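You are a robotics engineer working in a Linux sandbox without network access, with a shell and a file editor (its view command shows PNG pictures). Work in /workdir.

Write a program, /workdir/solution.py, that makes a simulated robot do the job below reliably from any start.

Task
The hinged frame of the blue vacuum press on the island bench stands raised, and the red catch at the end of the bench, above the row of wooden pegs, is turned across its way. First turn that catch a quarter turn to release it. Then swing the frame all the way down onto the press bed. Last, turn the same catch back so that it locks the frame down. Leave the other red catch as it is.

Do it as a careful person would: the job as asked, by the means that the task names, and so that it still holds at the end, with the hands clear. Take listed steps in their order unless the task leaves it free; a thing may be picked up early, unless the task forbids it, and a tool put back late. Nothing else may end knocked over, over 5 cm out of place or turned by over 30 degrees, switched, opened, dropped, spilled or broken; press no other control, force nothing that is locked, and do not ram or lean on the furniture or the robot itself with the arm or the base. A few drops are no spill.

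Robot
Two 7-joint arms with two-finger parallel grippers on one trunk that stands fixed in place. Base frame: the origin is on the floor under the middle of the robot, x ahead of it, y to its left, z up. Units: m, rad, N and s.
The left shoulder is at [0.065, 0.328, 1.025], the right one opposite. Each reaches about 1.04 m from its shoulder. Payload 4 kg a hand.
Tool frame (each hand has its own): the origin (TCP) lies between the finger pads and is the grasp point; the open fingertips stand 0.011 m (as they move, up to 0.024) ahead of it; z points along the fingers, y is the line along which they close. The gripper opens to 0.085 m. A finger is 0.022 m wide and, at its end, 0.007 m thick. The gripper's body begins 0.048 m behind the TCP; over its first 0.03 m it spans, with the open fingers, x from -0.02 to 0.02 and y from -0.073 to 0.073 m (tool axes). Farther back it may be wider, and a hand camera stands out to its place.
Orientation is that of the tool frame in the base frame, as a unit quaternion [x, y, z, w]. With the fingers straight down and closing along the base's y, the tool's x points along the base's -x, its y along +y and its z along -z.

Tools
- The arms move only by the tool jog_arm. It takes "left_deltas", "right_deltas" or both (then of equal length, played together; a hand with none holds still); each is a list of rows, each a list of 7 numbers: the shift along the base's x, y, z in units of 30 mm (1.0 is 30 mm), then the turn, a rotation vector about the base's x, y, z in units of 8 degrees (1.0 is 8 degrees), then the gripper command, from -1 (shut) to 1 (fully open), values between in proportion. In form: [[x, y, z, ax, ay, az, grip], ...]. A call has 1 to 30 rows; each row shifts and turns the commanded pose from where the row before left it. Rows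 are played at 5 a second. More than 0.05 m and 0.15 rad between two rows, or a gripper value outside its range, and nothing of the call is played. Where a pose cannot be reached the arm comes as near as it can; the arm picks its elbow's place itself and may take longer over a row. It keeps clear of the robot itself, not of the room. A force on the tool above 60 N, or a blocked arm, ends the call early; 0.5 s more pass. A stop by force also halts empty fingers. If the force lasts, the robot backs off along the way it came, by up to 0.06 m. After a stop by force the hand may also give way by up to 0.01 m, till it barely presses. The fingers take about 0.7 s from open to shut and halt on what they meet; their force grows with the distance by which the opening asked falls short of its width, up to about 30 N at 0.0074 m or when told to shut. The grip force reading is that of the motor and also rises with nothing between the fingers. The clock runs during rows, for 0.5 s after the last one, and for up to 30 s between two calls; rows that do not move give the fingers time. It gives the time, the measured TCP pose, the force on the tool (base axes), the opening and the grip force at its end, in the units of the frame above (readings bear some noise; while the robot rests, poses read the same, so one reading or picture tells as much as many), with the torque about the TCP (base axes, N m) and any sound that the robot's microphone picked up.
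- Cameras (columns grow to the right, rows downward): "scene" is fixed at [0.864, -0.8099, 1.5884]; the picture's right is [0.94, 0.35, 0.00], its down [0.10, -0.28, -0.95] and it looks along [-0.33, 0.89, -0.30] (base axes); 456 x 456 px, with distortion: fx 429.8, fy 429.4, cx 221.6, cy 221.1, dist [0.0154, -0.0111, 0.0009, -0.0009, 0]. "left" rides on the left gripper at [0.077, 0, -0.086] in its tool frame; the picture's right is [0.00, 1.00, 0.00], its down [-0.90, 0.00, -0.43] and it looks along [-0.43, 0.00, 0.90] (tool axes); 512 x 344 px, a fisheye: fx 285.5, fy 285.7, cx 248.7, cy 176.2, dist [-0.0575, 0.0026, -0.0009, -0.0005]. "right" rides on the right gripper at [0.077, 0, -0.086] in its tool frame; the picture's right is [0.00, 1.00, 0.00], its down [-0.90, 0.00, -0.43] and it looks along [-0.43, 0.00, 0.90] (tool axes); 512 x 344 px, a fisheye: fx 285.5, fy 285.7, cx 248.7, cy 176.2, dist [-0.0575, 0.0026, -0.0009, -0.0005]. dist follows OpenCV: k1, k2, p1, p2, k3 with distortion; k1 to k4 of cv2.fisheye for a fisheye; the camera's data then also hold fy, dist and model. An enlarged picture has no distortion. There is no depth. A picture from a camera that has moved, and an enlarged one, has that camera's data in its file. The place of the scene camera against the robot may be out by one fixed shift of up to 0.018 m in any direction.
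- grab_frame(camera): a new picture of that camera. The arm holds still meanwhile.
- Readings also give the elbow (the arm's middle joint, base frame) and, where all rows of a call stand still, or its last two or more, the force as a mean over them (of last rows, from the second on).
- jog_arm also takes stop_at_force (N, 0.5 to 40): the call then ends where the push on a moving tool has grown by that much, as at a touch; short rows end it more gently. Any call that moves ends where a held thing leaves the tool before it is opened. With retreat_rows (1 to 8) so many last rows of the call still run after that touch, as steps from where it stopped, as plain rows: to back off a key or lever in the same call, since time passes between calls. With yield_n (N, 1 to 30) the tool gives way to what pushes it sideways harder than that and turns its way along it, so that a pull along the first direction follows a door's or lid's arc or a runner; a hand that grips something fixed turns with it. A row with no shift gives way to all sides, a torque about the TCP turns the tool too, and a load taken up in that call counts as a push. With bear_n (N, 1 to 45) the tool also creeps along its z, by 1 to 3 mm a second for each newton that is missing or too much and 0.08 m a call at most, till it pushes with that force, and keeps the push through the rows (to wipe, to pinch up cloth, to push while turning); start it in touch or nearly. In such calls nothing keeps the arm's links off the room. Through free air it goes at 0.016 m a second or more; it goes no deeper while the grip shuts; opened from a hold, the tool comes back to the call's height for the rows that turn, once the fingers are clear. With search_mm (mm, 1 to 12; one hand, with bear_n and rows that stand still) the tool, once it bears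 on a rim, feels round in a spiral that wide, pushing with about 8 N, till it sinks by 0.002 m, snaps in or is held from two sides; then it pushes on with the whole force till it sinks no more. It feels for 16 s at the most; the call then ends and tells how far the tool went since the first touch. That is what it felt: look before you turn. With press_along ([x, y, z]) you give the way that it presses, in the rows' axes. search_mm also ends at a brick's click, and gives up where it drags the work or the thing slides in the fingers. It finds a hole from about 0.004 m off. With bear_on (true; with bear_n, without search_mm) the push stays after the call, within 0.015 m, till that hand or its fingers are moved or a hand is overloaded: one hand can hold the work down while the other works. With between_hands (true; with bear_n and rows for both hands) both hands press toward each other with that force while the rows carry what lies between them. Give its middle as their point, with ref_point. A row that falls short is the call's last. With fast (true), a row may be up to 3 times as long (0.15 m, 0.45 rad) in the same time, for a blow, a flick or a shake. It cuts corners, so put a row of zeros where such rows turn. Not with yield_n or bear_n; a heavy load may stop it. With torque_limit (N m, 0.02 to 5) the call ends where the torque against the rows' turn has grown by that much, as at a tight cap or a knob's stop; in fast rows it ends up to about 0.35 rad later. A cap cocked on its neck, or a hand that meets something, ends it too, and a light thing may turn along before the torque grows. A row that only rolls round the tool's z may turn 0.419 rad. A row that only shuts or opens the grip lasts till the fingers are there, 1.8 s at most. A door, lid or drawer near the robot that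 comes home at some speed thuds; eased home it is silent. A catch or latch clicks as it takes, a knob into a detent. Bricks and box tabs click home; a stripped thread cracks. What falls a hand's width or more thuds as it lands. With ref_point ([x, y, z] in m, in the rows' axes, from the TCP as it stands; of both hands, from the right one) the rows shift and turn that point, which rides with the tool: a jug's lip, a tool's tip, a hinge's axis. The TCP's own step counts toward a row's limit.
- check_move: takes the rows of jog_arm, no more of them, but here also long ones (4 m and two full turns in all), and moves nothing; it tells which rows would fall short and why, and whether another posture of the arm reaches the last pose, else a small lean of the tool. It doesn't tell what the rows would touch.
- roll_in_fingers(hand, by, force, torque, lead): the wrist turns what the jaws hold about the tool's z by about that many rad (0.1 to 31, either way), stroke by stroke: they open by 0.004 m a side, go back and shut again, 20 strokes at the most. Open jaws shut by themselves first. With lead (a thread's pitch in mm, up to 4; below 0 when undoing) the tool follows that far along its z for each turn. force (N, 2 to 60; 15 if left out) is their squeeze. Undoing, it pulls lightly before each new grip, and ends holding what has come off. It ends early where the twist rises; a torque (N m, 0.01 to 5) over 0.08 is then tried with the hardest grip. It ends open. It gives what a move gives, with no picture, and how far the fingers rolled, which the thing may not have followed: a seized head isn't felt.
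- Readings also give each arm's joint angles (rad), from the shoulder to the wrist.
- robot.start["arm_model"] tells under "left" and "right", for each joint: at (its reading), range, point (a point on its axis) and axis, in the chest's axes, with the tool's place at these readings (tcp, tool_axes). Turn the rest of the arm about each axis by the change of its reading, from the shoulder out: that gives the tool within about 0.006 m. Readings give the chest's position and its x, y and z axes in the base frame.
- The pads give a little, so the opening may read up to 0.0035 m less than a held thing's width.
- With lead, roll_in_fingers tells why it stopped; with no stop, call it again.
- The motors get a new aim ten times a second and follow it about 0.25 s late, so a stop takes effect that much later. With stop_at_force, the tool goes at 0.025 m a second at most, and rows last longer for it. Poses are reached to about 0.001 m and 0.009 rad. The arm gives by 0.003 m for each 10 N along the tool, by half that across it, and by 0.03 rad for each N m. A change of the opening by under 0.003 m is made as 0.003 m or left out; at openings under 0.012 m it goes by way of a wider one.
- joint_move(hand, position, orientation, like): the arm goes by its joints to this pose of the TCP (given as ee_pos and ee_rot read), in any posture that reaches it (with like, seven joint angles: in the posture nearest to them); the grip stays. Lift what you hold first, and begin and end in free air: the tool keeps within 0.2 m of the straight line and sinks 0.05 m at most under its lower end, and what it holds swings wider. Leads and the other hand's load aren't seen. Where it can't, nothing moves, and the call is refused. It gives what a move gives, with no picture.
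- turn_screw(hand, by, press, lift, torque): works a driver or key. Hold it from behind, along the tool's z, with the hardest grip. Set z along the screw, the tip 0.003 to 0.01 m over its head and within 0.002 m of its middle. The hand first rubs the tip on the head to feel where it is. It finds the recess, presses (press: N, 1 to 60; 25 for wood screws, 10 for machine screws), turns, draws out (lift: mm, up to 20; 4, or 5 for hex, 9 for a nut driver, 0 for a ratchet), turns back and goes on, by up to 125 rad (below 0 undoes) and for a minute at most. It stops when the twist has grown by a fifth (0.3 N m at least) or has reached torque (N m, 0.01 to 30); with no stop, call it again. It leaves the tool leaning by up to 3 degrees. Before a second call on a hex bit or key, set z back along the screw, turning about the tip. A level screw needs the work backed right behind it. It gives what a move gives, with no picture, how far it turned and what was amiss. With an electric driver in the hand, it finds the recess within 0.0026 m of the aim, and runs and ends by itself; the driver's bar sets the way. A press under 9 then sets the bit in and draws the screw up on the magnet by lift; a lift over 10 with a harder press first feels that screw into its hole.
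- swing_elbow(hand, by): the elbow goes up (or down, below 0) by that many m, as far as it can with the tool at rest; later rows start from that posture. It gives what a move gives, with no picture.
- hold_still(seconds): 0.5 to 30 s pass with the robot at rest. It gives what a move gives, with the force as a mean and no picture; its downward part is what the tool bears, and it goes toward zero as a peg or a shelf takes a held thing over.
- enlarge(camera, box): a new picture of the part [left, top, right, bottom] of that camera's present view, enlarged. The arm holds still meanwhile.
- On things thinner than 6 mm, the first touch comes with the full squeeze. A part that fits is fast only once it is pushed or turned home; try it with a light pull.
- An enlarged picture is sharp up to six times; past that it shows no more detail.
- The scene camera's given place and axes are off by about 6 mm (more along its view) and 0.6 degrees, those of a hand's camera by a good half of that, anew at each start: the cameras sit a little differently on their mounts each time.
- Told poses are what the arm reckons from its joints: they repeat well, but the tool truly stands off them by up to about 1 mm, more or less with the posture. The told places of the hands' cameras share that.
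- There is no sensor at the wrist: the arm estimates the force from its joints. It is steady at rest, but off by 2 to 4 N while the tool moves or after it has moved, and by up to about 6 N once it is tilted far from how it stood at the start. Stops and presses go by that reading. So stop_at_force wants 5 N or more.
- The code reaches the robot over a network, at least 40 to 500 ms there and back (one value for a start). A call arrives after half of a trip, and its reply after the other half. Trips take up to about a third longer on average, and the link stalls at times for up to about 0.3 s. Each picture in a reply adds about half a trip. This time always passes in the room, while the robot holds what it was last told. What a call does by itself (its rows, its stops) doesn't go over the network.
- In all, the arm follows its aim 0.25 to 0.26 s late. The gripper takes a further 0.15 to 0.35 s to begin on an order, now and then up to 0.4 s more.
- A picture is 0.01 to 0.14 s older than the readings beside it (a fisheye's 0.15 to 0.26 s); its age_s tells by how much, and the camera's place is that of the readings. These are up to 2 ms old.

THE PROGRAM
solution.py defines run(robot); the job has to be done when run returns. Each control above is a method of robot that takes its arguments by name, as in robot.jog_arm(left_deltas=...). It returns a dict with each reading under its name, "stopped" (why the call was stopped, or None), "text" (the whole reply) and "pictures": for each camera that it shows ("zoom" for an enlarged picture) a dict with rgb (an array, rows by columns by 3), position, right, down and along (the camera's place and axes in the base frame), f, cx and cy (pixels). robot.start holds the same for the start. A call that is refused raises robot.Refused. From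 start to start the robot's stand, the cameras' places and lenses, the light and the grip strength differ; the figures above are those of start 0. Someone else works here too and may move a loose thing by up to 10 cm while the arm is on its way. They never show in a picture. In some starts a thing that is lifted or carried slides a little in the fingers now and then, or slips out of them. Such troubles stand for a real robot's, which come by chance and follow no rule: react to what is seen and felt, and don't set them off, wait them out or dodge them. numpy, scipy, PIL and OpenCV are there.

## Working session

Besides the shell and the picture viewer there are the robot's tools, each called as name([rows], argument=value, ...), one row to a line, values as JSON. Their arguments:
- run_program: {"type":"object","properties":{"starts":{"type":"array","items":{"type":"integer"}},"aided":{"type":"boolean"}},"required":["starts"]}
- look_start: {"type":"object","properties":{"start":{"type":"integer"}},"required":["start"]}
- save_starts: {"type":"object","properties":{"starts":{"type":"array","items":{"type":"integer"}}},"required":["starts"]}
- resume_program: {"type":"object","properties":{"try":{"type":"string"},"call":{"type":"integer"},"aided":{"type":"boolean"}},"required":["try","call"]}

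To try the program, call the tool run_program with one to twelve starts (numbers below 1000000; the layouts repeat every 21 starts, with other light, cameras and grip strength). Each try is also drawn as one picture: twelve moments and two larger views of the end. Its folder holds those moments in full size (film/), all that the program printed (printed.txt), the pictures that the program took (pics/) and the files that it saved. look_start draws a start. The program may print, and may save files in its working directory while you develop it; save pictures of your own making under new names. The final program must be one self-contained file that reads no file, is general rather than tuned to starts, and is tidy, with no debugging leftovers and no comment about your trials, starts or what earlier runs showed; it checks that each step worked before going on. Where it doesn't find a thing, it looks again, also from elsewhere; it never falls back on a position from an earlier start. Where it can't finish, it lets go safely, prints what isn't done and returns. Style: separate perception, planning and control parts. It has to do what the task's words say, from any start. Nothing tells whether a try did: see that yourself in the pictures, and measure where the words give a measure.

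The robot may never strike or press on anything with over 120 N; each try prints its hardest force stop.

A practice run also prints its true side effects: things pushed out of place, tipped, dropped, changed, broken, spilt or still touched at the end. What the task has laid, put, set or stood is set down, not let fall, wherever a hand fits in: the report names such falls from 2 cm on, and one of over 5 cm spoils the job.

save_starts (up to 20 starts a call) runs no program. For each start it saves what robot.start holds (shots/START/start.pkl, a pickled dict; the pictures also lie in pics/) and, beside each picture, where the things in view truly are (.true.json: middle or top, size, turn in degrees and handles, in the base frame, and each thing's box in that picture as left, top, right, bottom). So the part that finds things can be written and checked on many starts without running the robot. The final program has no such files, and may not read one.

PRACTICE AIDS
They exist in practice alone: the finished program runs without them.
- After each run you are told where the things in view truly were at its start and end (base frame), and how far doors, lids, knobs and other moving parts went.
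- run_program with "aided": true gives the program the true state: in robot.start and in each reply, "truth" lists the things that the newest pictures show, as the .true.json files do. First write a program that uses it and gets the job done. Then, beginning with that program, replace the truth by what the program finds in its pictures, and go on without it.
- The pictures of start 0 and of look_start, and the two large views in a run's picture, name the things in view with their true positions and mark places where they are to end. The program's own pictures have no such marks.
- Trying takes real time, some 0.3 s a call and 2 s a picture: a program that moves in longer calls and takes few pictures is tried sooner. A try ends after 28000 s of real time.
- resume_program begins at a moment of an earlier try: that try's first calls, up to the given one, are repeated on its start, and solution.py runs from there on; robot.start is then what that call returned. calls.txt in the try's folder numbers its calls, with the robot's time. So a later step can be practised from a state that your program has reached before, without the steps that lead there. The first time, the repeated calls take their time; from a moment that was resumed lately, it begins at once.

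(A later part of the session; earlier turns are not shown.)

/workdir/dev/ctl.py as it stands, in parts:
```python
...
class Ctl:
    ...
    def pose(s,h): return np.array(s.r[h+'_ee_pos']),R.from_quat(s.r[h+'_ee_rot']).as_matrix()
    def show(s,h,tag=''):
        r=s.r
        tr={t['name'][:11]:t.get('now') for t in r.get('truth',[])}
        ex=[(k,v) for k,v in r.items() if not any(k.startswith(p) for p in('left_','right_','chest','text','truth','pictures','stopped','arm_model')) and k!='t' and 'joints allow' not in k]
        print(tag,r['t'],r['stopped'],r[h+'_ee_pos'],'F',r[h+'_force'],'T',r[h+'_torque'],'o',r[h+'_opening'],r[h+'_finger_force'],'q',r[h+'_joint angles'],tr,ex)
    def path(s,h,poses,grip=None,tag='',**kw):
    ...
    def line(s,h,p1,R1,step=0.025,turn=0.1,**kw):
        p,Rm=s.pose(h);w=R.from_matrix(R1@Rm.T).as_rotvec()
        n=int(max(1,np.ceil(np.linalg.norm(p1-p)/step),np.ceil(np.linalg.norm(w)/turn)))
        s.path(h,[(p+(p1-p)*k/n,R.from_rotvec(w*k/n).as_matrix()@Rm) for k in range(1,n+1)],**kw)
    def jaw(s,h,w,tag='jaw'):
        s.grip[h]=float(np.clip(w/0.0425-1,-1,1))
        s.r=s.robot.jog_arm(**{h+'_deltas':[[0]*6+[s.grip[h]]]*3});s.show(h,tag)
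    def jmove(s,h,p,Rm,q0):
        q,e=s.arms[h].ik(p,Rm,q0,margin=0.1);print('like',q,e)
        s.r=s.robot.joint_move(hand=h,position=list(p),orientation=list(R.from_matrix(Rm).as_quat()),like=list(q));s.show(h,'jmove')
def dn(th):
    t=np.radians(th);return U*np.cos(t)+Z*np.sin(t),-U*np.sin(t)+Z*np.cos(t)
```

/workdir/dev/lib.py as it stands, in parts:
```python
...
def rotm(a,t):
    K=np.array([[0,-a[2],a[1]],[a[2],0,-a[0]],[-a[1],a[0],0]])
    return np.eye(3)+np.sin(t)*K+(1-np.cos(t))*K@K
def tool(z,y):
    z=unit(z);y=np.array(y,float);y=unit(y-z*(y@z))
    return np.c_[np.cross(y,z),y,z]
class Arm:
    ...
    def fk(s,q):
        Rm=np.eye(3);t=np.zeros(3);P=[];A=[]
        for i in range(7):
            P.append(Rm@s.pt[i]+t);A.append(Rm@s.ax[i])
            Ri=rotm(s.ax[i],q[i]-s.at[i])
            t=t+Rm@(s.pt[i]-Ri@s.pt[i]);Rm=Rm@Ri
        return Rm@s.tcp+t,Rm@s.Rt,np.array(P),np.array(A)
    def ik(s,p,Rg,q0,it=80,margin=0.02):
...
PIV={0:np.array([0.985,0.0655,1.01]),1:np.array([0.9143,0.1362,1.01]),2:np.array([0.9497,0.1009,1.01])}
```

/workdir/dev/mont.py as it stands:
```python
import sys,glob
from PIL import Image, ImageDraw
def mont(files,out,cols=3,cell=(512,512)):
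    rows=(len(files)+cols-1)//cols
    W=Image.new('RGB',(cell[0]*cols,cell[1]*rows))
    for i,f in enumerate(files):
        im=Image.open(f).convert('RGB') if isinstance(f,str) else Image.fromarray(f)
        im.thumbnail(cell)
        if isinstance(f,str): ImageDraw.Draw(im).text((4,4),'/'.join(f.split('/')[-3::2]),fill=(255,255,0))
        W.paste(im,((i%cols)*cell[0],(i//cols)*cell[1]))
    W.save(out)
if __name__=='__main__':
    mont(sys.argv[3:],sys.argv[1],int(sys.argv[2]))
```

run_program(starts=[0], aided=true)

```text
start 0: the program ran to its end; ended at 85 s after 45 calls; force stops 0; side effects: none; picture: runs/006_start0/film.png
truly, at the start (base frame, m): left press catch middle [0.515, -0.02, 1.05], turned to 0.0 degrees (shut 0.0, open 90.0); press frame middle [0.914, -0.006, 1.211], turned to 60.0 degrees (shut 0.0, open 80.0); vacuum pump switch middle [0.576, -0.174, 0.943], turned to -0.0 degrees (shut 0.0, open 50.0)
truly, at the end (base frame, m): left press catch middle [0.506, -0.02, 1.05], turned to 90.0 degrees (shut 0.0, open 90.0); press frame middle [0.845, -0.075, 1.115], turned to 24.6 degrees (shut 0.0, open 80.0); vacuum pump switch middle [0.576, -0.174, 0.943], turned to -0.0 degrees (shut 0.0, open 50.0)
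truly, parts that move: left press catch turns from 0 (shut) to 90 (open) degrees: 0 at the start, 0 to 90 on the way, 90 at the end; press frame turns from 0 (shut) to 80 (open) degrees: 60 at the start, 24.6 to 60 on the way, 24.6 at the end; vacuum pump switch turns from 0 (shut) to 50 (open) degrees: -0 at the start, -0 to -0 on the way, -0 at the end; cauls drawer slides from 0 (shut) to 238 (open) mm: 0 at the start, 0 to 0 on the way, 0 at the end
-0.1, -0.06] o 0.0595 0.0 q [1.222, 0.543, 1.442, 2.11, -2.327, 1.368, 3.068] {'left press ': 90.0, 'press frame': 34.7, 'vacuum pump': -0.0} []
jaw 65.0 None [0.5986, 0.0413, 1.2239] F [0.0, -2.7, -0.5] T [0.23, -0.33, 0.06] o 0.0289 29.8 q [1.222, 0.543, 1.442, 2.112, -2.325, 1.368, 3.068] {'left press ': 90.0, 'press frame': 34.7, 'vacuum pump': -0.0} []
arc30 67.0 None [0.5862, 0.029, 1.198] F [-3.7, -2.9, 5.8] T [0.39, -0.15, -0.39] o 0.0289 30.1 q [1.271, 0.719, 1.566, 2.178, -2.416, 1.518, 3.068] {'left press ': 90.0, 'press frame': 29.7, 'vacuum pump': -0.0} []
arc25 69.0 None [0.5755, 0.0183, 1.1701] F [-6.5, -2.0, 4.1] T [0.28, -0.47, -0.56] o 0.0289 30.0 q [1.281, 0.888, 1.634, 2.241, -2.517, 1.649, 3.07] {'left press ': 90.0, 'press frame': 24.7, 'vacuum pump': -0.0} []
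jaw 71.3 None [0.5764, 0.0186, 1.1699] F [1.4, -1.6, -2.1] T [0.26, -0.12, -0.15] o 0.0595 0.0 q [1.279, 0.888, 1.632, 2.239, -2.517, 1.651, 3.07] {'left press ': 90.0, 'press frame': 24.7, 'vacuum pump': -0.0} []
[{'name': 'left press catch', 'centre': [0.506, -0.02, 1.05], 'handles': [[0.511, -0.016, 1.058]], 'moves': 'turns', 'axis': [0.0, 0.0, -1.0], 'pivot': [0.511, -0.016, 1.04], 'now': 90.0, 'shut_open': [0.0, 90.0]}, {'name': 'press frame', 'centre': [0.845, -0.074, 1.115], 'handles': [[0.72, -0.2, 1.243]], 'moves': 'turns', 'axis': [-0.71, 0.71, 0.0], 'pivot': [0.985, 0.066, 1.01], 'now': 24.7, 'shut_open': [0.0, 80.0]}, {'name': 'vacuum pump switch', 'centre': [0.576, -0.174, 0.943], 'handles': [[0.571, -0.178, 0.94]], 'moves': 'turns', 'axis': [-0.71, 0.71, 0.0], 'pivot': [0.587, -0.163, 0.95], 'now': -0.0, 'shut_open': [0.0, 50.0]}]
free 73.9 None [0.5764, 0.0186, 1.17] F [1.4, -1.4, -2.3] T [0.24, -0.14, -0.17] o 0.0595 0.1 q [1.279, 0.888, 1.632, 2.239, -2.517, 1.651, 3.07] {'left press ': 90.0, 'press frame': 24.7, 'vacuum pump': -0.0} []
jaw 76.0 None [0.5762, 0.0184, 1.1694] F [0.4, -1.2, -1.8] T [0.51, 0.1, -0.4] o 0.0289 29.3 q [1.279, 0.888, 1.634, 2.239, -2.515, 1.651, 3.07] {'left press ': 90.0, 'press frame': 24.6, 'vacuum pump': -0.0} []
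jaw 77.8 None [0.5755, 0.0182, 1.1701] F [1.9, -1.8, -2.4] T [0.19, -0.18, -0.17] o 0.0705 0.1 q [1.283, 0.888, 1.635, 2.241, -2.517, 1.651, 3.072] {'left press ': 90.0, 'press frame': 24.6, 'vacuum pump': -0.0} []
 79.0 None [0.537, 0.0634, 1.1644] F [1.3, -1.7, -0.9] T [0.34, -0.04, -0.2] o 0.0705 0.0 q [1.244, 0.899, 1.782, 2.386, -2.396, 1.848, 3.058] {'left press ': 90.0, 'press frame': 24.6, 'vacuum pump': -0.0} []
```

```bash
cd /workdir; grep -v "^\[{" runs/006_start0/printed.txt | sed "s/, 'vacuum pump': -0.0//"; python3 dev/mont.py tmp/a.png 3 $(ls runs/006_start0/pics/*.png | tail -n +4)
```

```text
like [ 0.4426  0.0447  0.0409  1.3204 -0.0019  1.7766  0.3833] 4.913436687401621e-05
jmove 6.7 None [0.3599, 0.1997, 1.1999] F [0.6, -0.4, 1.1] T [0.06, 0.1, -0.05] o 0.0852 0.1 q [0.44, 0.045, 0.031, 1.321, 0.003, 1.777, 0.377] {'left press ': 0.0, 'press frame': 60.0} []
 9.6 None [0.5103, -0.0159, 1.1291] F [0.0, 0.8, 0.0] T [-0.3, 0.23, -0.12] o 0.0428 0.1 q [0.639, 0.684, -0.026, 0.606, 0.007, 1.852, 0.127] {'left press ': 0.0, 'press frame': 60.0} []
 11.6 None [0.5108, -0.0154, 1.0707] F [-1.5, 0.4, 2.0] T [-0.04, -0.23, 0.04] o 0.0428 0.1 q [0.641, 0.653, -0.03, 0.852, 0.021, 1.641, 0.122] {'left press ': 0.0, 'press frame': 60.0, 'backing pad': None, 'cauls drawe': 0.0} []
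jaw 13.5 None [0.5106, -0.0157, 1.0711] F [-2.1, -0.2, 1.6] T [-0.17, -0.16, 0.1] o 0.01 30.1 q [0.641, 0.653, -0.03, 0.852, 0.021, 1.641, 0.122] {'left press ': 0.0, 'press frame': 60.0, 'backing pad': None, 'cauls drawe': 0.0} []
turn 15.3 None [0.5105, -0.0158, 1.0711] F [-3.0, 0.4, 0.6] T [-0.12, -0.1, 0.13] o 0.01 29.4 q [0.618, 0.656, -0.086, 0.848, 0.056, 1.642, 0.365] {'left press ': 15.0, 'press frame': 60.0, 'backing pad': None, 'cauls drawe': 0.0} []
turn 16.9 None [0.5103, -0.0158, 1.0711] F [-4.0, 0.1, 0.9] T [-0.25, 0.04, 0.02] o 0.01 29.8 q [0.595, 0.654, -0.14, 0.853, 0.087, 1.637, 0.607] {'left press ': 29.9, 'press frame': 60.0, 'backing pad': None, 'cauls drawe': 0.0} []
turn 18.6 None [0.5104, -0.0155, 1.0712] F [-1.9, -1.1, 0.3] T [0.28, 0.25, 0.02] o 0.01 29.8 q [0.572, 0.66, -0.195, 0.85, 0.119, 1.642, 0.85] {'left press ': 44.9, 'press frame': 60.0, 'backing pad': None, 'cauls drawe': 0.0} []
turn 20.2 None [0.5102, -0.0154, 1.0712] F [-7.9, 0.6, 0.5] T [0.06, -0.1, -0.08] o 0.01 30.0 q [0.548, 0.663, -0.251, 0.852, 0.154, 1.641, 1.098] {'left press ': 60.1, 'press frame': 60.0, 'backing pad': None, 'cauls drawe': 0.0} []
turn 21.9 None [0.5101, -0.0153, 1.0712] F [-5.6, 1.1, 1.0] T [-0.01, 0.15, 0.0] o 0.01 29.4 q [0.527, 0.665, -0.305, 0.855, 0.187, 1.639, 1.333] {'left press ': 74.7, 'press frame': 60.0, 'backing pad': None, 'cauls drawe': 0.0} []
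turn 23.5 None [0.51, -0.0153, 1.0712] F [-7.2, 2.9, -0.4] T [-0.06, 0.22, 0.05] o 0.01 30.0 q [0.506, 0.674, -0.36, 0.85, 0.222, 1.648, 1.581] {'left press ': 90.0, 'press frame': 60.0, 'backing pad': None, 'cauls drawe': 0.0} []
stop 24.6 stopped in row 3 (left hand): the torque grew by the amount asked; the commanded pose is now the measured one [0.51, -0.0153, 1.0712] F [-0.9, -0.6, -0.2] T [0.19, 0.08, 0.18] o 0.01 29.3 q [0.508, 0.675, -0.36, 0.846, 0.222, 1.651, 1.583] {'left press ': 90.0, 'press frame': 60.0, 'backing pad': None, 'cauls drawe': 0.0} []
back 25.4 None [0.5101, -0.0153, 1.0712] F [-1.7, 2.2, -0.5] T [-0.09, 0.03, -0.02] o 0.01 29.8 q [0.508, 0.677, -0.36, 0.845, 0.222, 1.653, 1.583] {'left press ': 90.0, 'press frame': 60.0, 'backing pad': None, 'cauls drawe': 0.0} []
jaw 27.2 None [0.5113, -0.0162, 1.071] F [-0.3, 0.2, -0.4] T [-0.03, -0.03, 0.01] o 0.0396 0.0 q [0.51, 0.681, -0.358, 0.838, 0.223, 1.656, 1.583] {'left press ': 90.0, 'press frame': 60.0, 'backing pad': None, 'cauls drawe': 0.0} []
 28.7 None [0.5108, -0.016, 1.1596] F [-0.4, 0.9, -1.2] T [-0.1, 0.07, -0.02] o 0.0396 0.0 q [0.583, 0.754, -0.335, 0.391, 0.251, 2.011, 1.634] {'left press ': 90.0, 'press frame': 60.0} []
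 31.8 None [0.4185, 0.1999, 1.2504] F [0.7, 0.9, 0.2] T [-0.13, 0.13, 0.03] o 0.0852 0.1 q [0.106, 0.237, -0.365, 0.937, 0.093, 1.974, 1.932] {'left press ': 90.0, 'press frame': 60.0} []
 36.2 None [0.6135, 0.1964, 1.3256] F [2.5, -2.1, -1.9] T [0.3, -0.21, -0.27] o 0.0852 0.1 q [-0.48, 0.141, -0.257, 1.815, -1.768, 1.049, 2.539] {'left press ': 90.0, 'press frame': 60.0} []
 38.6 None [0.6818, 0.125, 1.3262] F [1.4, -1.4, -0.9] T [0.31, -0.03, -0.24] o 0.0852 0.0 q [-0.288, 0.278, -0.33, 1.648, -1.836, 0.787, 2.585] {'left press ': 90.0, 'press frame': 60.0} []
jaw 40.6 None [0.6817, 0.1253, 1.3274] F [3.3, -0.1, 0.7] T [0.25, -0.46, 0.16] o 0.0289 29.8 q [-0.288, 0.276, -0.328, 1.649, -1.843, 0.785, 2.588] {'left press ': 90.0, 'press frame': 59.8} []
arc55 42.7 None [0.6626, 0.1063, 1.3112] F [3.1, 1.8, 2.3] T [0.48, 0.03, -0.55] o 0.0289 30.1 q [-0.257, 0.248, -0.335, 1.74, -1.937, 0.777, 2.78] {'left press ': 90.0, 'press frame': 54.9} []
arc50 44.7 None [0.6445, 0.0881, 1.292] F [-1.2, 1.4, 2.7] T [0.28, -0.25, 0.17] o 0.0289 29.6 q [-0.216, 0.23, -0.337, 1.831, -2.046, 0.777, 2.99] {'left press ': 90.0, 'press frame': 49.7} []
arc45 46.9 None [0.628, 0.0715, 1.2721] F [-0.4, 1.3, 1.5] T [0.06, -0.33, -0.1] o 0.0289 29.7 q [0.482, 0.208, 0.449, 1.936, -2.147, 0.937, 3.063] {'left press ': 90.0, 'press frame': 44.9} []
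jaw 49.2 None [0.6278, 0.0713, 1.2719] F [1.7, -0.7, -1.8] T [0.2, -0.05, -0.38] o 0.0595 0.2 q [0.483, 0.208, 0.447, 1.936, -2.147, 0.935, 3.065] {'left press ': 90.0, 'press frame': 44.8} []
free 51.9 None [0.6278, 0.0713, 1.2719] F [1.7, -0.7, -1.7] T [0.22, -0.03, -0.39] o 0.0595 0.1 q [0.483, 0.208, 0.447, 1.936, -2.147, 0.935, 3.065] {'left press ': 90.0, 'press frame': 44.8} []
jaw 53.9 None [0.6276, 0.0711, 1.2717] F [0.7, -1.4, -1.5] T [0.28, 0.33, -0.59] o 0.0289 30.0 q [0.483, 0.206, 0.447, 1.936, -2.147, 0.935, 3.067] {'left press ': 90.0, 'press frame': 44.8} []
arc40 56.0 None [0.6131, 0.0565, 1.2506] F [-4.2, -0.2, 3.6] T [0.27, -0.63, -0.22] o 0.0289 29.9 q [1.063, 0.349, 1.175, 2.026, -2.227, 1.169, 3.06] {'left press ': 90.0, 'press frame': 40.1} []
arc35 58.0 None [0.5983, 0.0414, 1.2245] F [-6.0, -0.8, 6.3] T [0.56, -0.15, -0.39] o 0.0289 30.6 q [1.223, 0.543, 1.442, 2.112, -2.328, 1.368, 3.068] {'left press ': 90.0, 'press frame': 34.8} []
jaw 60.3 None [0.5989, 0.0416, 1.2244] F [1.3, -1.8, -0.9] T [0.22, -0.09, -0.11] o 0.0595 0.0 q [1.222, 0.543, 1.442, 2.11, -2.328, 1.368, 3.068] {'left press ': 90.0, 'press frame': 34.7} []
free 62.9 None [0.5989, 0.0416, 1.2244] F [1.3, -2.0, -1.1] T [0.2, -0.1, -0.06] o 0.0595 0.0 q [1.222, 0.543, 1.442, 2.11, -2.327, 1.368, 3.068] {'left press ': 90.0, 'press frame': 34.7} []
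jaw 65.0 None [0.5986, 0.0413, 1.2239] F [0.0, -2.7, -0.5] T [0.23, -0.33, 0.06] o 0.0289 29.8 q [1.222, 0.543, 1.442, 2.112, -2.325, 1.368, 3.068] {'left press ': 90.0, 'press frame': 34.7} []
arc30 67.0 None [0.5862, 0.029, 1.198] F [-3.7, -2.9, 5.8] T [0.39, -0.15, -0.39] o 0.0289 30.1 q [1.271, 0.719, 1.566, 2.178, -2.416, 1.518, 3.068] {'left press ': 90.0, 'press frame': 29.7} []
arc25 69.0 None [0.5755, 0.0183, 1.1701] F [-6.5, -2.0, 4.1] T [0.28, -0.47, -0.56] o 0.0289 30.0 q [1.281, 0.888, 1.634, 2.241, -2.517, 1.649, 3.07] {'left press ': 90.0, 'press frame': 24.7} []
jaw 71.3 None [0.5764, 0.0186, 1.1699] F [1.4, -1.6, -2.1] T [0.26, -0.12, -0.15] o 0.0595 0.0 q [1.279, 0.888, 1.632, 2.239, -2.517, 1.651, 3.07] {'left press ': 90.0, 'press frame': 24.7} []
free 73.9 None [0.5764, 0.0186, 1.17] F [1.4, -1.4, -2.3] T [0.24, -0.14, -0.17] o 0.0595 0.1 q [1.279, 0.888, 1.632, 2.239, -2.517, 1.651, 3.07] {'left press ': 90.0, 'press frame': 24.7} []
jaw 76.0 None [0.5762, 0.0184, 1.1694] F [0.4, -1.2, -1.8] T [0.51, 0.1, -0.4] o 0.0289 29.3 q [1.279, 0.888, 1.634, 2.239, -2.515, 1.651, 3.07] {'left press ': 90.0, 'press frame': 24.6} []
jaw 77.8 None [0.5755, 0.0182, 1.1701] F [1.9, -1.8, -2.4] T [0.19, -0.18, -0.17] o 0.0705 0.1 q [1.283, 0.888, 1.635, 2.241, -2.517, 1.651, 3.072] {'left press ': 90.0, 'press frame': 24.6} []
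 79.0 None [0.537, 0.0634, 1.1644] F [1.3, -1.7, -0.9] T [0.34, -0.04, -0.2] o 0.0705 0.0 q [1.244, 0.899, 1.782, 2.386, -2.396, 1.848, 3.058] {'left press ': 90.0, 'press frame': 24.6} []
```

View /workdir/tmp/a.png

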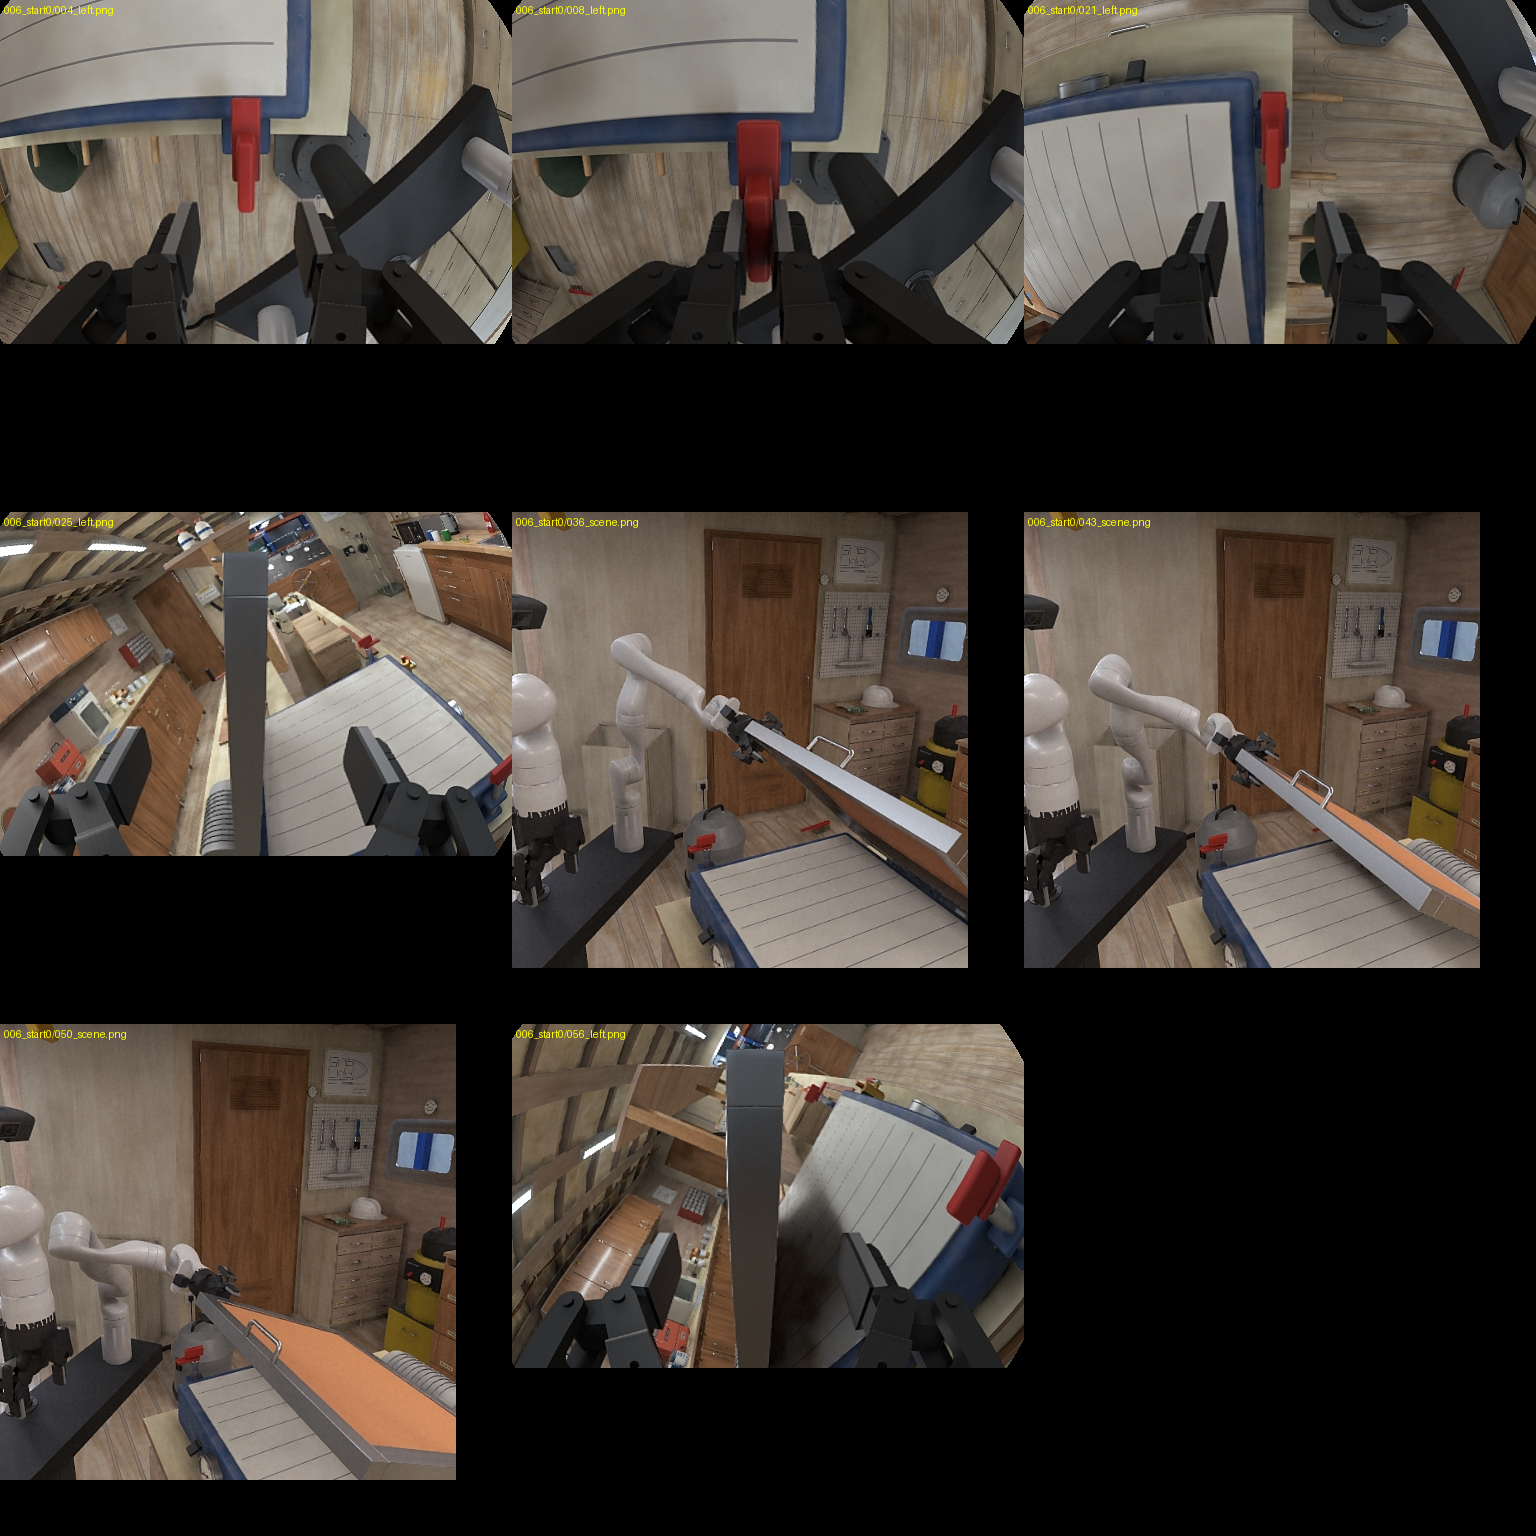

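```bash
cd /workdir; tail -3 runs/006_start0/calls.txt; (cat dev/lib.py dev/ctl.py; cat <<'EOF'
def run(robot):
    c=Ctl(robot); print(list(c.r.keys()))
    c.r=robot.hold_still(seconds=0.5); c.grip['left']=0.65
    P=PIV[0];K=np.array([0.511,-0.016,1.04])
    def bar(th,phi,out=0):
        d,n=dn(th);t=np.radians(phi);z=-U*np.cos(t)-Z*np.sin(t)
        return P+d*0.438+n*0.055-z*(0.008+out),tool(z,np.cross(z,-V))
    p,Rm=c.pose('left')
    c.line('left',p+V*0.03+Z*0.05,Rm)
    c.line('left',np.array([0.42,0.15,1.2]),tool(-Z,V),grip=0)
    p,Rm=bar(24.6,40,0.15)
    c.jmove('right',p,Rm,[0,0.5,0,1.5,0,1,0])
    robot.grab_frame(camera='right')
    c.jaw('right',0.028)
    c.line('right',*bar(24.6,40,0.05))
    robot.grab_frame(camera='right')
    c.line('right',*bar(24.6,40,0),step=0.01,stop_at_force=10)
    robot.grab_frame(camera='right')
    c.jaw('right',0)
    c.path('right',[bar(t,15.4+t) for t in np.linspace(24.6,3,16)[1:]])
    c.path('right',[bar(t,15.4+t) for t in np.linspace(3,-1.5,16)[1:]],stop_at_force=12)
    c.r=robot.hold_still(seconds=1);c.show('right','hold')
    robot.grab_frame(camera='right');robot.grab_frame(camera='scene')
    c.jaw('right',0.028)
    c.line('right',*bar(0,15.4,0.12))
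    c.r=robot.hold_still(seconds=3);c.show('right','free')
    R1=tool(-Z,V)
    c.line('left',K+[0,0,0.10],R1,grip=-0.3)
    robot.grab_frame(camera='left')
    c.line('left',K+[0,0,0.031],R1,step=0.01)
    c.jaw('left',0)
    p,Rm=c.pose('left')
    for k in range(1,4):
        c.line('left',p,rotm(Z,np.radians(30*k))@Rm,turn=0.06,tag='turn',torque_limit=1.0)
    c.jaw('left',0.03)
    c.line('left',K+[0,0,0.10],c.pose('left')[1])
    robot.grab_frame(camera='left');robot.grab_frame(camera='right');robot.grab_frame(camera='scene')
EOF
) > solution.py
```

```text
43 79.0 s jog_arm
44 84.7 s hold_still
45 84.8 s grab_frame
```

resume_program(try="runs/006_start0", call=45, aided=true)

```text
start 0: the program ran to its end; ended at 144 s after 31 calls; force stops 0; side effects: none; picture: runs/007_start0/film.png
truly, at the start (base frame, m): left press catch middle [0.515, -0.02, 1.05], turned to 0.0 degrees (shut 0.0, open 90.0); press frame middle [0.914, -0.006, 1.211], turned to 60.0 degrees (shut 0.0, open 80.0); vacuum pump switch middle [0.576, -0.174, 0.943], turned to -0.0 degrees (shut 0.0, open 50.0)
truly, at the end (base frame, m): left press catch middle [0.515, -0.02, 1.05], turned to 0.0 degrees (shut 0.0, open 90.0); press frame middle [0.827, -0.093, 1.023], turned to -0.0 degrees (shut 0.0, open 80.0); vacuum pump switch middle [0.576, -0.174, 0.943], turned to -0.0 degrees (shut 0.0, open 50.0); press vent valve middle [0.806, -0.455, 0.95], turned to -0.0 degrees (shut 0.0, open 90.0); right press catch middle [0.899, -0.413, 1.05], turned to 90.0 degrees (shut 0.0, open 90.0); cauls drawer middle [0.705, -0.207, 0.721], slid to 0.0 (shut 0.0, open 0.238); backing pad middle [0.72, -0.281, 0.675], turned -39.0 degrees; backing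 pad middle [0.628, -0.188, 0.675], turned -40.0 degrees
truly, parts that move: left press catch turns from 0 (shut) to 90 (open) degrees: 0 at the start, 0 to 90 on the way, 0 at the end; press frame turns from 0 (shut) to 80 (open) degrees: 60 at the start, -0 to 60 on the way, -0 at the end; vacuum pump switch turns from 0 (shut) to 50 (open) degrees: -0 at the start, -0 to -0 on the way, -0 at the end; cauls drawer slides from 0 (shut) to 238 (open) mm: 0 at the start, 0 to 0 on the way, 0 at the end; right press catch turns from 0 (shut) to 90 (open) degrees: 90 at the start, 90 to 90 on the way, 90 at the end; press vent valve turns from 0 (shut) to 90 (open) degrees: -0 at the start, -0 to -0 on the way, -0 at the end
, -0.239, 1.977, -1.489, 1.143, 0.803] {'left press ': 90.0, 'press frame': -0.0, 'vacuum pump': -0.0, 'press vent ': -0.0, 'right press': 90.0, 'cauls drawe': 0.0} []
free 126.7 None [0.5901, -0.33, 1.0981] F [2.8, -0.3, 0.4] T [0.16, -0.15, 0.46] o 0.0283 0.1 q [-0.766, 0.429, -0.241, 1.974, -1.487, 1.145, 0.803] {'left press ': 90.0, 'press frame': -0.0, 'vacuum pump': -0.0, 'press vent ': -0.0, 'right press': 90.0, 'cauls drawe': 0.0} []
 129.0 None [0.5115, -0.0164, 1.1392] F [0.7, 0.6, -1.8] T [-0.12, 0.25, -0.15] o 0.0304 0.1 q [0.935, 0.796, 1.143, 0.557, -0.805, 2.026, 1.988] {'left press ': 90.0, 'press frame': -0.0, 'vacuum pump': -0.0, 'press vent ': -0.0, 'right press': 90.0, 'cauls drawe': 0.0} []
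 131.3 None [0.5105, -0.0158, 1.0721] F [-0.9, 0.7, 0.7] T [-0.18, -0.04, -0.03] o 0.0304 0.1 q [1.079, 0.806, 1.199, 0.883, -0.764, 1.808, 2.112] {'left press ': 90.0, 'press frame': -0.0, 'vacuum pump': -0.0, 'press vent ': -0.0, 'cauls drawe': 0.0} []
jaw 133.1 None [0.5103, -0.0154, 1.0721] F [-2.3, 1.5, 0.5] T [0.1, 0.01, 0.01] o 0.01 29.3 q [1.079, 0.806, 1.199, 0.883, -0.763, 1.808, 2.112] {'left press ': 90.0, 'press frame': -0.0, 'vacuum pump': -0.0, 'press vent ': -0.0, 'cauls drawe': 0.0} []
turn 135.6 None [0.5104, -0.0154, 1.0722] F [-1.0, 1.4, 1.2] T [-0.21, -0.04, 0.07] o 0.01 30.3 q [1.094, 0.834, 1.286, 0.885, -0.827, 1.838, 1.621] {'left press ': 60.3, 'press frame': -0.0, 'vacuum pump': -0.0, 'press vent ': -0.0, 'cauls drawe': 0.0} []
turn 138.0 None [0.5105, -0.0154, 1.0722] F [-1.6, 0.1, 0.8] T [0.0, -0.35, -0.11] o 0.01 30.0 q [1.105, 0.86, 1.363, 0.883, -0.888, 1.868, 1.117] {'left press ': 30.0, 'press frame': -0.0, 'vacuum pump': -0.0, 'press vent ': -0.0, 'cauls drawe': 0.0} []
turn 140.4 None [0.5106, -0.0154, 1.0722] F [0.8, 1.5, -0.5] T [-0.32, 0.28, -0.25] o 0.01 30.0 q [1.101, 0.86, 1.36, 0.881, -0.887, 1.869, 0.597] {'left press ': 0.4, 'press frame': -0.0, 'vacuum pump': -0.0, 'press vent ': -0.0, 'cauls drawe': 0.0} []
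jaw 142.0 None [0.5106, -0.0154, 1.0721] F [0.2, 1.2, -0.4] T [-0.2, 0.15, -0.15] o 0.0296 0.0 q [1.101, 0.86, 1.361, 0.881, -0.888, 1.869, 0.59] {'left press ': 0.0, 'press frame': -0.0, 'vacuum pump': -0.0, 'press vent ': -0.0, 'cauls drawe': 0.0} []
 143.4 None [0.511, -0.0158, 1.1408] F [-0.4, 0.2, -1.0] T [0.04, 0.02, -0.07] o 0.0296 0.1 q [0.941, 0.799, 1.185, 0.559, -0.838, 2.035, 0.421] {'left press ': 0.0, 'press frame': -0.0, 'vacuum pump': -0.0, 'press vent ': -0.0, 'cauls drawe': 0.0} []
```

```bash
cd /workdir; grep -v "^\[{" runs/007_start0/printed.txt | sed "s/, 'vacuum pump.*}/}/" | head -18; python3 dev/mont.py tmp/a.png 3 $(ls runs/007_start0/pics/*.png | tail -n 9)
```

```text
['stopped', 'text', 't', 'left_ee_pos', 'left_ee_rot', 'left_force', 'left_torque', 'left_opening', 'left_finger_force', 'left_joint angles', 'left_elbow', 'right_ee_pos', 'right_ee_rot', 'right_force', 'right_torque', 'right_opening', 'right_finger_force', 'right_joint angles', 'right_elbow', 'chest position', 'chest axes', 'taken', 'truth', 'pictures', 'arm_model']
 87.4 None [0.5162, 0.0851, 1.2147] F [2.3, -1.8, -1.0] T [0.32, 0.04, -0.26] o 0.0705 0.0 q [1.319, 0.794, 1.991, 2.356, -2.217, 1.838, 3.0] {'left press ': 90.0, 'press frame': 24.6} []
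 91.4 None [0.4191, 0.1494, 1.1993] F [0.6, 1.0, -0.3] T [-0.11, 0.14, -0.09] o 0.0424 0.1 q [1.292, 0.449, 1.494, 1.133, -0.482, 1.927, 2.363] {'left press ': 90.0, 'press frame': 24.6} []
like [-0.3069  0.324  -0.017   0.8594 -0.7391  1.4783 -0.6103] 2.0309169680762284e-05
jmove 100.5 None [0.6343, -0.2854, 1.3441] F [1.9, -0.4, 0.5] T [-0.04, 0.01, 0.35] o 0.0852 0.0 q [-0.305, 0.321, -0.014, 0.862, -0.74, 1.475, -0.607] {'left press ': 90.0, 'press frame': 24.6, 'right press': 90.0} []
jaw 102.9 None [0.6342, -0.2852, 1.3441] F [1.8, -0.4, 0.5] T [-0.03, 0.0, 0.34] o 0.0276 0.0 q [-0.305, 0.321, -0.014, 0.864, -0.74, 1.475, -0.607] {'left press ': 90.0, 'press frame': 24.6, 'right press': 90.0} []
 104.3 None [0.6876, -0.2314, 1.2791] F [1.4, 0.8, -0.5] T [0.01, -0.07, 0.08] o 0.0276 0.1 q [-0.173, 0.386, -0.035, 0.984, -0.693, 1.244, -0.592] {'left press ': 90.0, 'press frame': 24.6} []
 107.2 None [0.7152, -0.2039, 1.2473] F [2.5, -0.4, -0.1] T [0.13, 0.09, 0.46] o 0.0276 0.0 q [-0.106, 0.435, -0.038, 1.009, -0.672, 1.141, -0.606] {'left press ': 90.0, 'press frame': 24.6} []
jaw 109.2 None [0.7149, -0.2053, 1.246] F [0.7, -0.8, 0.0] T [0.07, 0.28, 0.45] o 0.0088 29.8 q [-0.106, 0.435, -0.037, 1.011, -0.67, 1.141, -0.607] {'left press ': 90.0, 'press frame': 24.6} []
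 112.9 None [0.672, -0.2472, 1.0935] F [-0.1, -1.4, 2.4] T [0.29, -0.08, 0.14] o 0.0088 30.1 q [-0.522, 0.494, -0.309, 1.824, -1.571, 0.869, 0.672] {'left press ': 90.0, 'press frame': 3.6} []
 116.7 stopped in row 15 (right hand): the force on the tool changed by as much as was asked; the commanded pose now lies on the row's line, as far along as the tool got [0.6687, -0.2501, 1.0655] F [0.6, -1.7, 3.1] T [0.26, 0.01, 0.32] o 0.0088 30.0 q [-0.552, 0.578, -0.323, 1.902, -1.724, 0.93, 0.911] {'left press ': 90.0, 'press frame': -0.0} []
hold 118.4 None [0.6687, -0.2501, 1.0655] F [-2.9, -1.7, 4.5] T [0.36, 0.18, 0.15] o 0.0088 30.0 q [-0.55, 0.576, -0.321, 1.897, -1.714, 0.929, 0.901] {'left press ': 90.0, 'press frame': -0.0} []
jaw 121.4 None [0.6687, -0.2501, 1.0655] F [2.1, 0.0, 1.2] T [0.0, -0.19, 0.25] o 0.0283 0.1 q [-0.55, 0.576, -0.321, 1.897, -1.714, 0.929, 0.897] {'left press ': 90.0, 'press frame': -0.0} []
 123.0 None [0.5896, -0.3303, 1.0983] F [2.9, -0.4, 0.3] T [0.15, -0.14, 0.47] o 0.0283 0.0 q [-0.768, 0.428, -0.239, 1.977, -1.489, 1.143, 0.803] {'left press ': 90.0, 'press frame': -0.0} []
free 126.7 None [0.5901, -0.33, 1.0981] F [2.8, -0.3, 0.4] T [0.16, -0.15, 0.46] o 0.0283 0.1 q [-0.766, 0.429, -0.241, 1.974, -1.487, 1.145, 0.803] {'left press ': 90.0, 'press frame': -0.0} []
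 129.0 None [0.5115, -0.0164, 1.1392] F [0.7, 0.6, -1.8] T [-0.12, 0.25, -0.15] o 0.0304 0.1 q [0.935, 0.796, 1.143, 0.557, -0.805, 2.026, 1.988] {'left press ': 90.0, 'press frame': -0.0} []
 131.3 None [0.5105, -0.0158, 1.0721] F [-0.9, 0.7, 0.7] T [-0.18, -0.04, -0.03] o 0.0304 0.1 q [1.079, 0.806, 1.199, 0.883, -0.764, 1.808, 2.112] {'left press ': 90.0, 'press frame': -0.0} []
jaw 133.1 None [0.5103, -0.0154, 1.0721] F [-2.3, 1.5, 0.5] T [0.1, 0.01, 0.01] o 0.01 29.3 q [1.079, 0.806, 1.199, 0.883, -0.763, 1.808, 2.112] {'left press ': 90.0, 'press frame': -0.0} []
```

View /workdir/tmp/a.png

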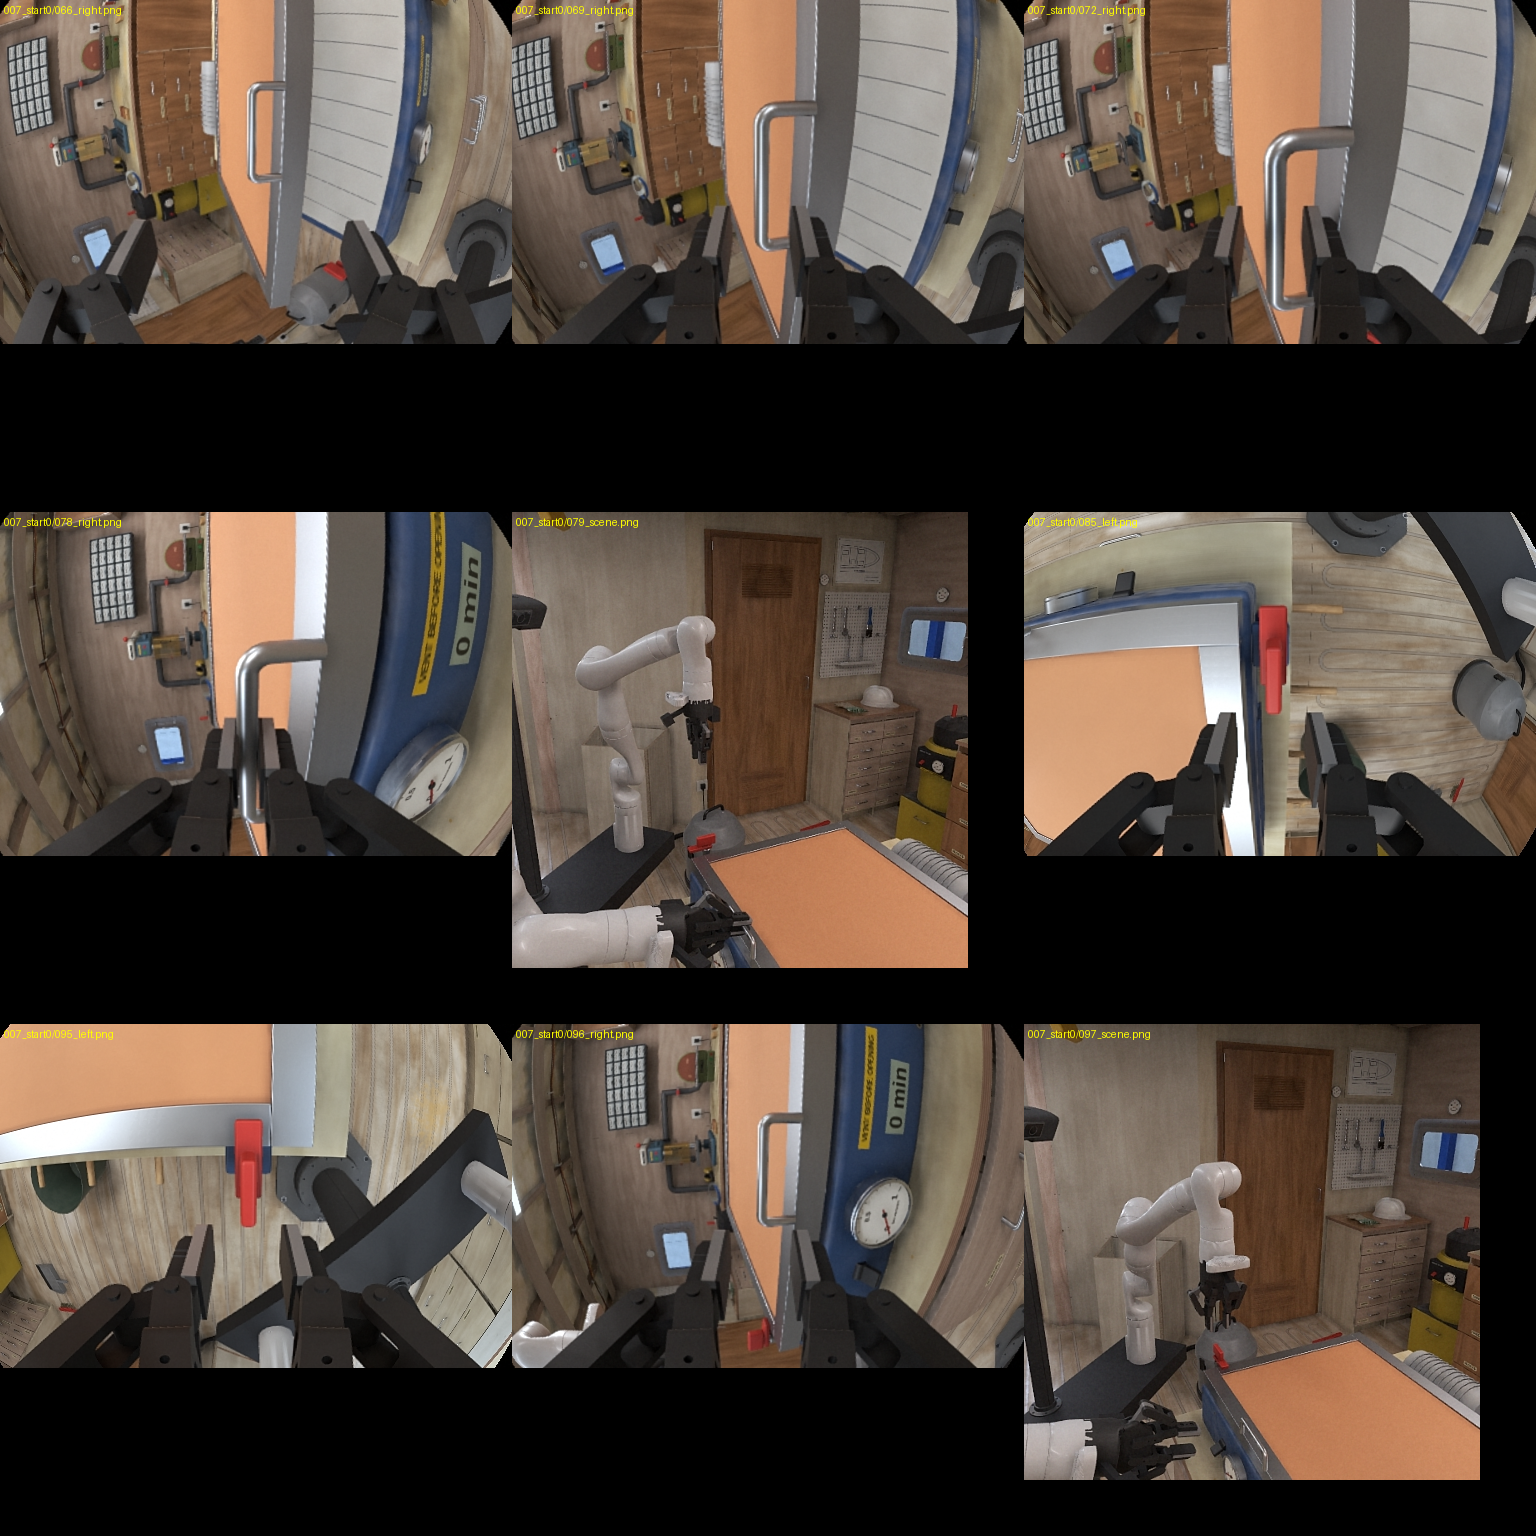

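```bash
cd /workdir/dev; cat > ready.py <<'EOF'
from lib import *
np.set_printoptions(precision=2,suppress=True,linewidth=150)
st=pickle.load(open('../shots/0/start.pkl','rb'))
for hand,s in(('left',1),('right',-1)):
    A=Arm(st,hand)
    for p,pitch,az in (([0.36,0.30*s,1.30],25,-35*s),([0.36,0.30*s,1.25],20,-35*s),([0.38,0.30*s,1.28],30,-35*s),([0.33,0.28*s,1.30],20,-35*s)):
        a=np.radians(az);t=np.radians(pitch)
        z=np.array([np.cos(a)*np.cos(t),np.sin(a)*np.cos(t),-np.sin(t)])
        Rg=tool(z,np.cross(z,Z))
        q,e=A.ik(np.array(p),Rg,[0,0,0,2,0,0.5,0])
        path=np.array([A.fk(A.at+(q-A.at)*k/20)[0] for k in range(21)])
        print(hand,p,pitch,q,round(e,4),'x up',Rg[2,0].round(2),'path min',path.min(0),'max',path.max(0),'elbow',A.fk(q)[2][3])
EOF
python3 ready.py
```

```text
left [0.36, 0.3, 1.3] 25 [ 0.29 -0.63  0.51  1.93 -0.59  1.01  1.  ] 0.0 x up 0.91 path min [0.33 0.29 1.13] max [0.37 0.34 1.3 ] elbow [-0.17  0.41  1.37]
left [0.36, 0.3, 1.25] 20 [ 0.39 -0.72  0.61  2.16 -0.66  0.8   1.16] 0.0 x up 0.94 path min [0.32 0.27 1.13] max [0.37 0.34 1.25] elbow [-0.19  0.44  1.34]
left [0.38, 0.3, 1.28] 30 [ 0.25 -0.53  0.51  1.9  -0.59  1.05  1.03] 0.0 x up 0.87 path min [0.33 0.28 1.13] max [0.38 0.34 1.28] elbow [-0.14  0.39  1.39]
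left [0.33, 0.28, 1.3] 20 [ 0.32 -0.77  0.45  2.04 -0.56  0.9   0.92] 0.0 x up 0.94 path min [0.32 0.27 1.13] max [0.37 0.34 1.3 ] elbow [-0.21  0.43  1.33]
right [0.36, -0.3, 1.3] 25 [ 0.29 -0.63  0.52  1.93 -0.59  1.01  1.  ] 0.0 x up 0.91 path min [ 0.3  -0.34  1.13] max [ 0.37 -0.28  1.3 ] elbow [-0.17 -0.41  1.37]
right [0.36, -0.3, 1.25] 20 [ 0.39 -0.72  0.61  2.16 -0.66  0.8   1.16] 0.0 x up 0.94 path min [ 0.3  -0.34  1.13] max [ 0.37 -0.26  1.25] elbow [-0.19 -0.44  1.34]
right [0.38, -0.3, 1.28] 30 [ 0.25 -0.53  0.51  1.9  -0.59  1.05  1.03] 0.0 x up 0.87 path min [ 0.3  -0.34  1.13] max [ 0.38 -0.28  1.28] elbow [-0.14 -0.39  1.39]
right [0.33, -0.28, 1.3] 20 [ 0.32 -0.77  0.45  2.04 -0.56  0.9   0.92] 0.0 x up 0.94 path min [ 0.3  -0.34  1.13] max [ 0.37 -0.27  1.3 ] elbow [-0.21 -0.43  1.33]
```

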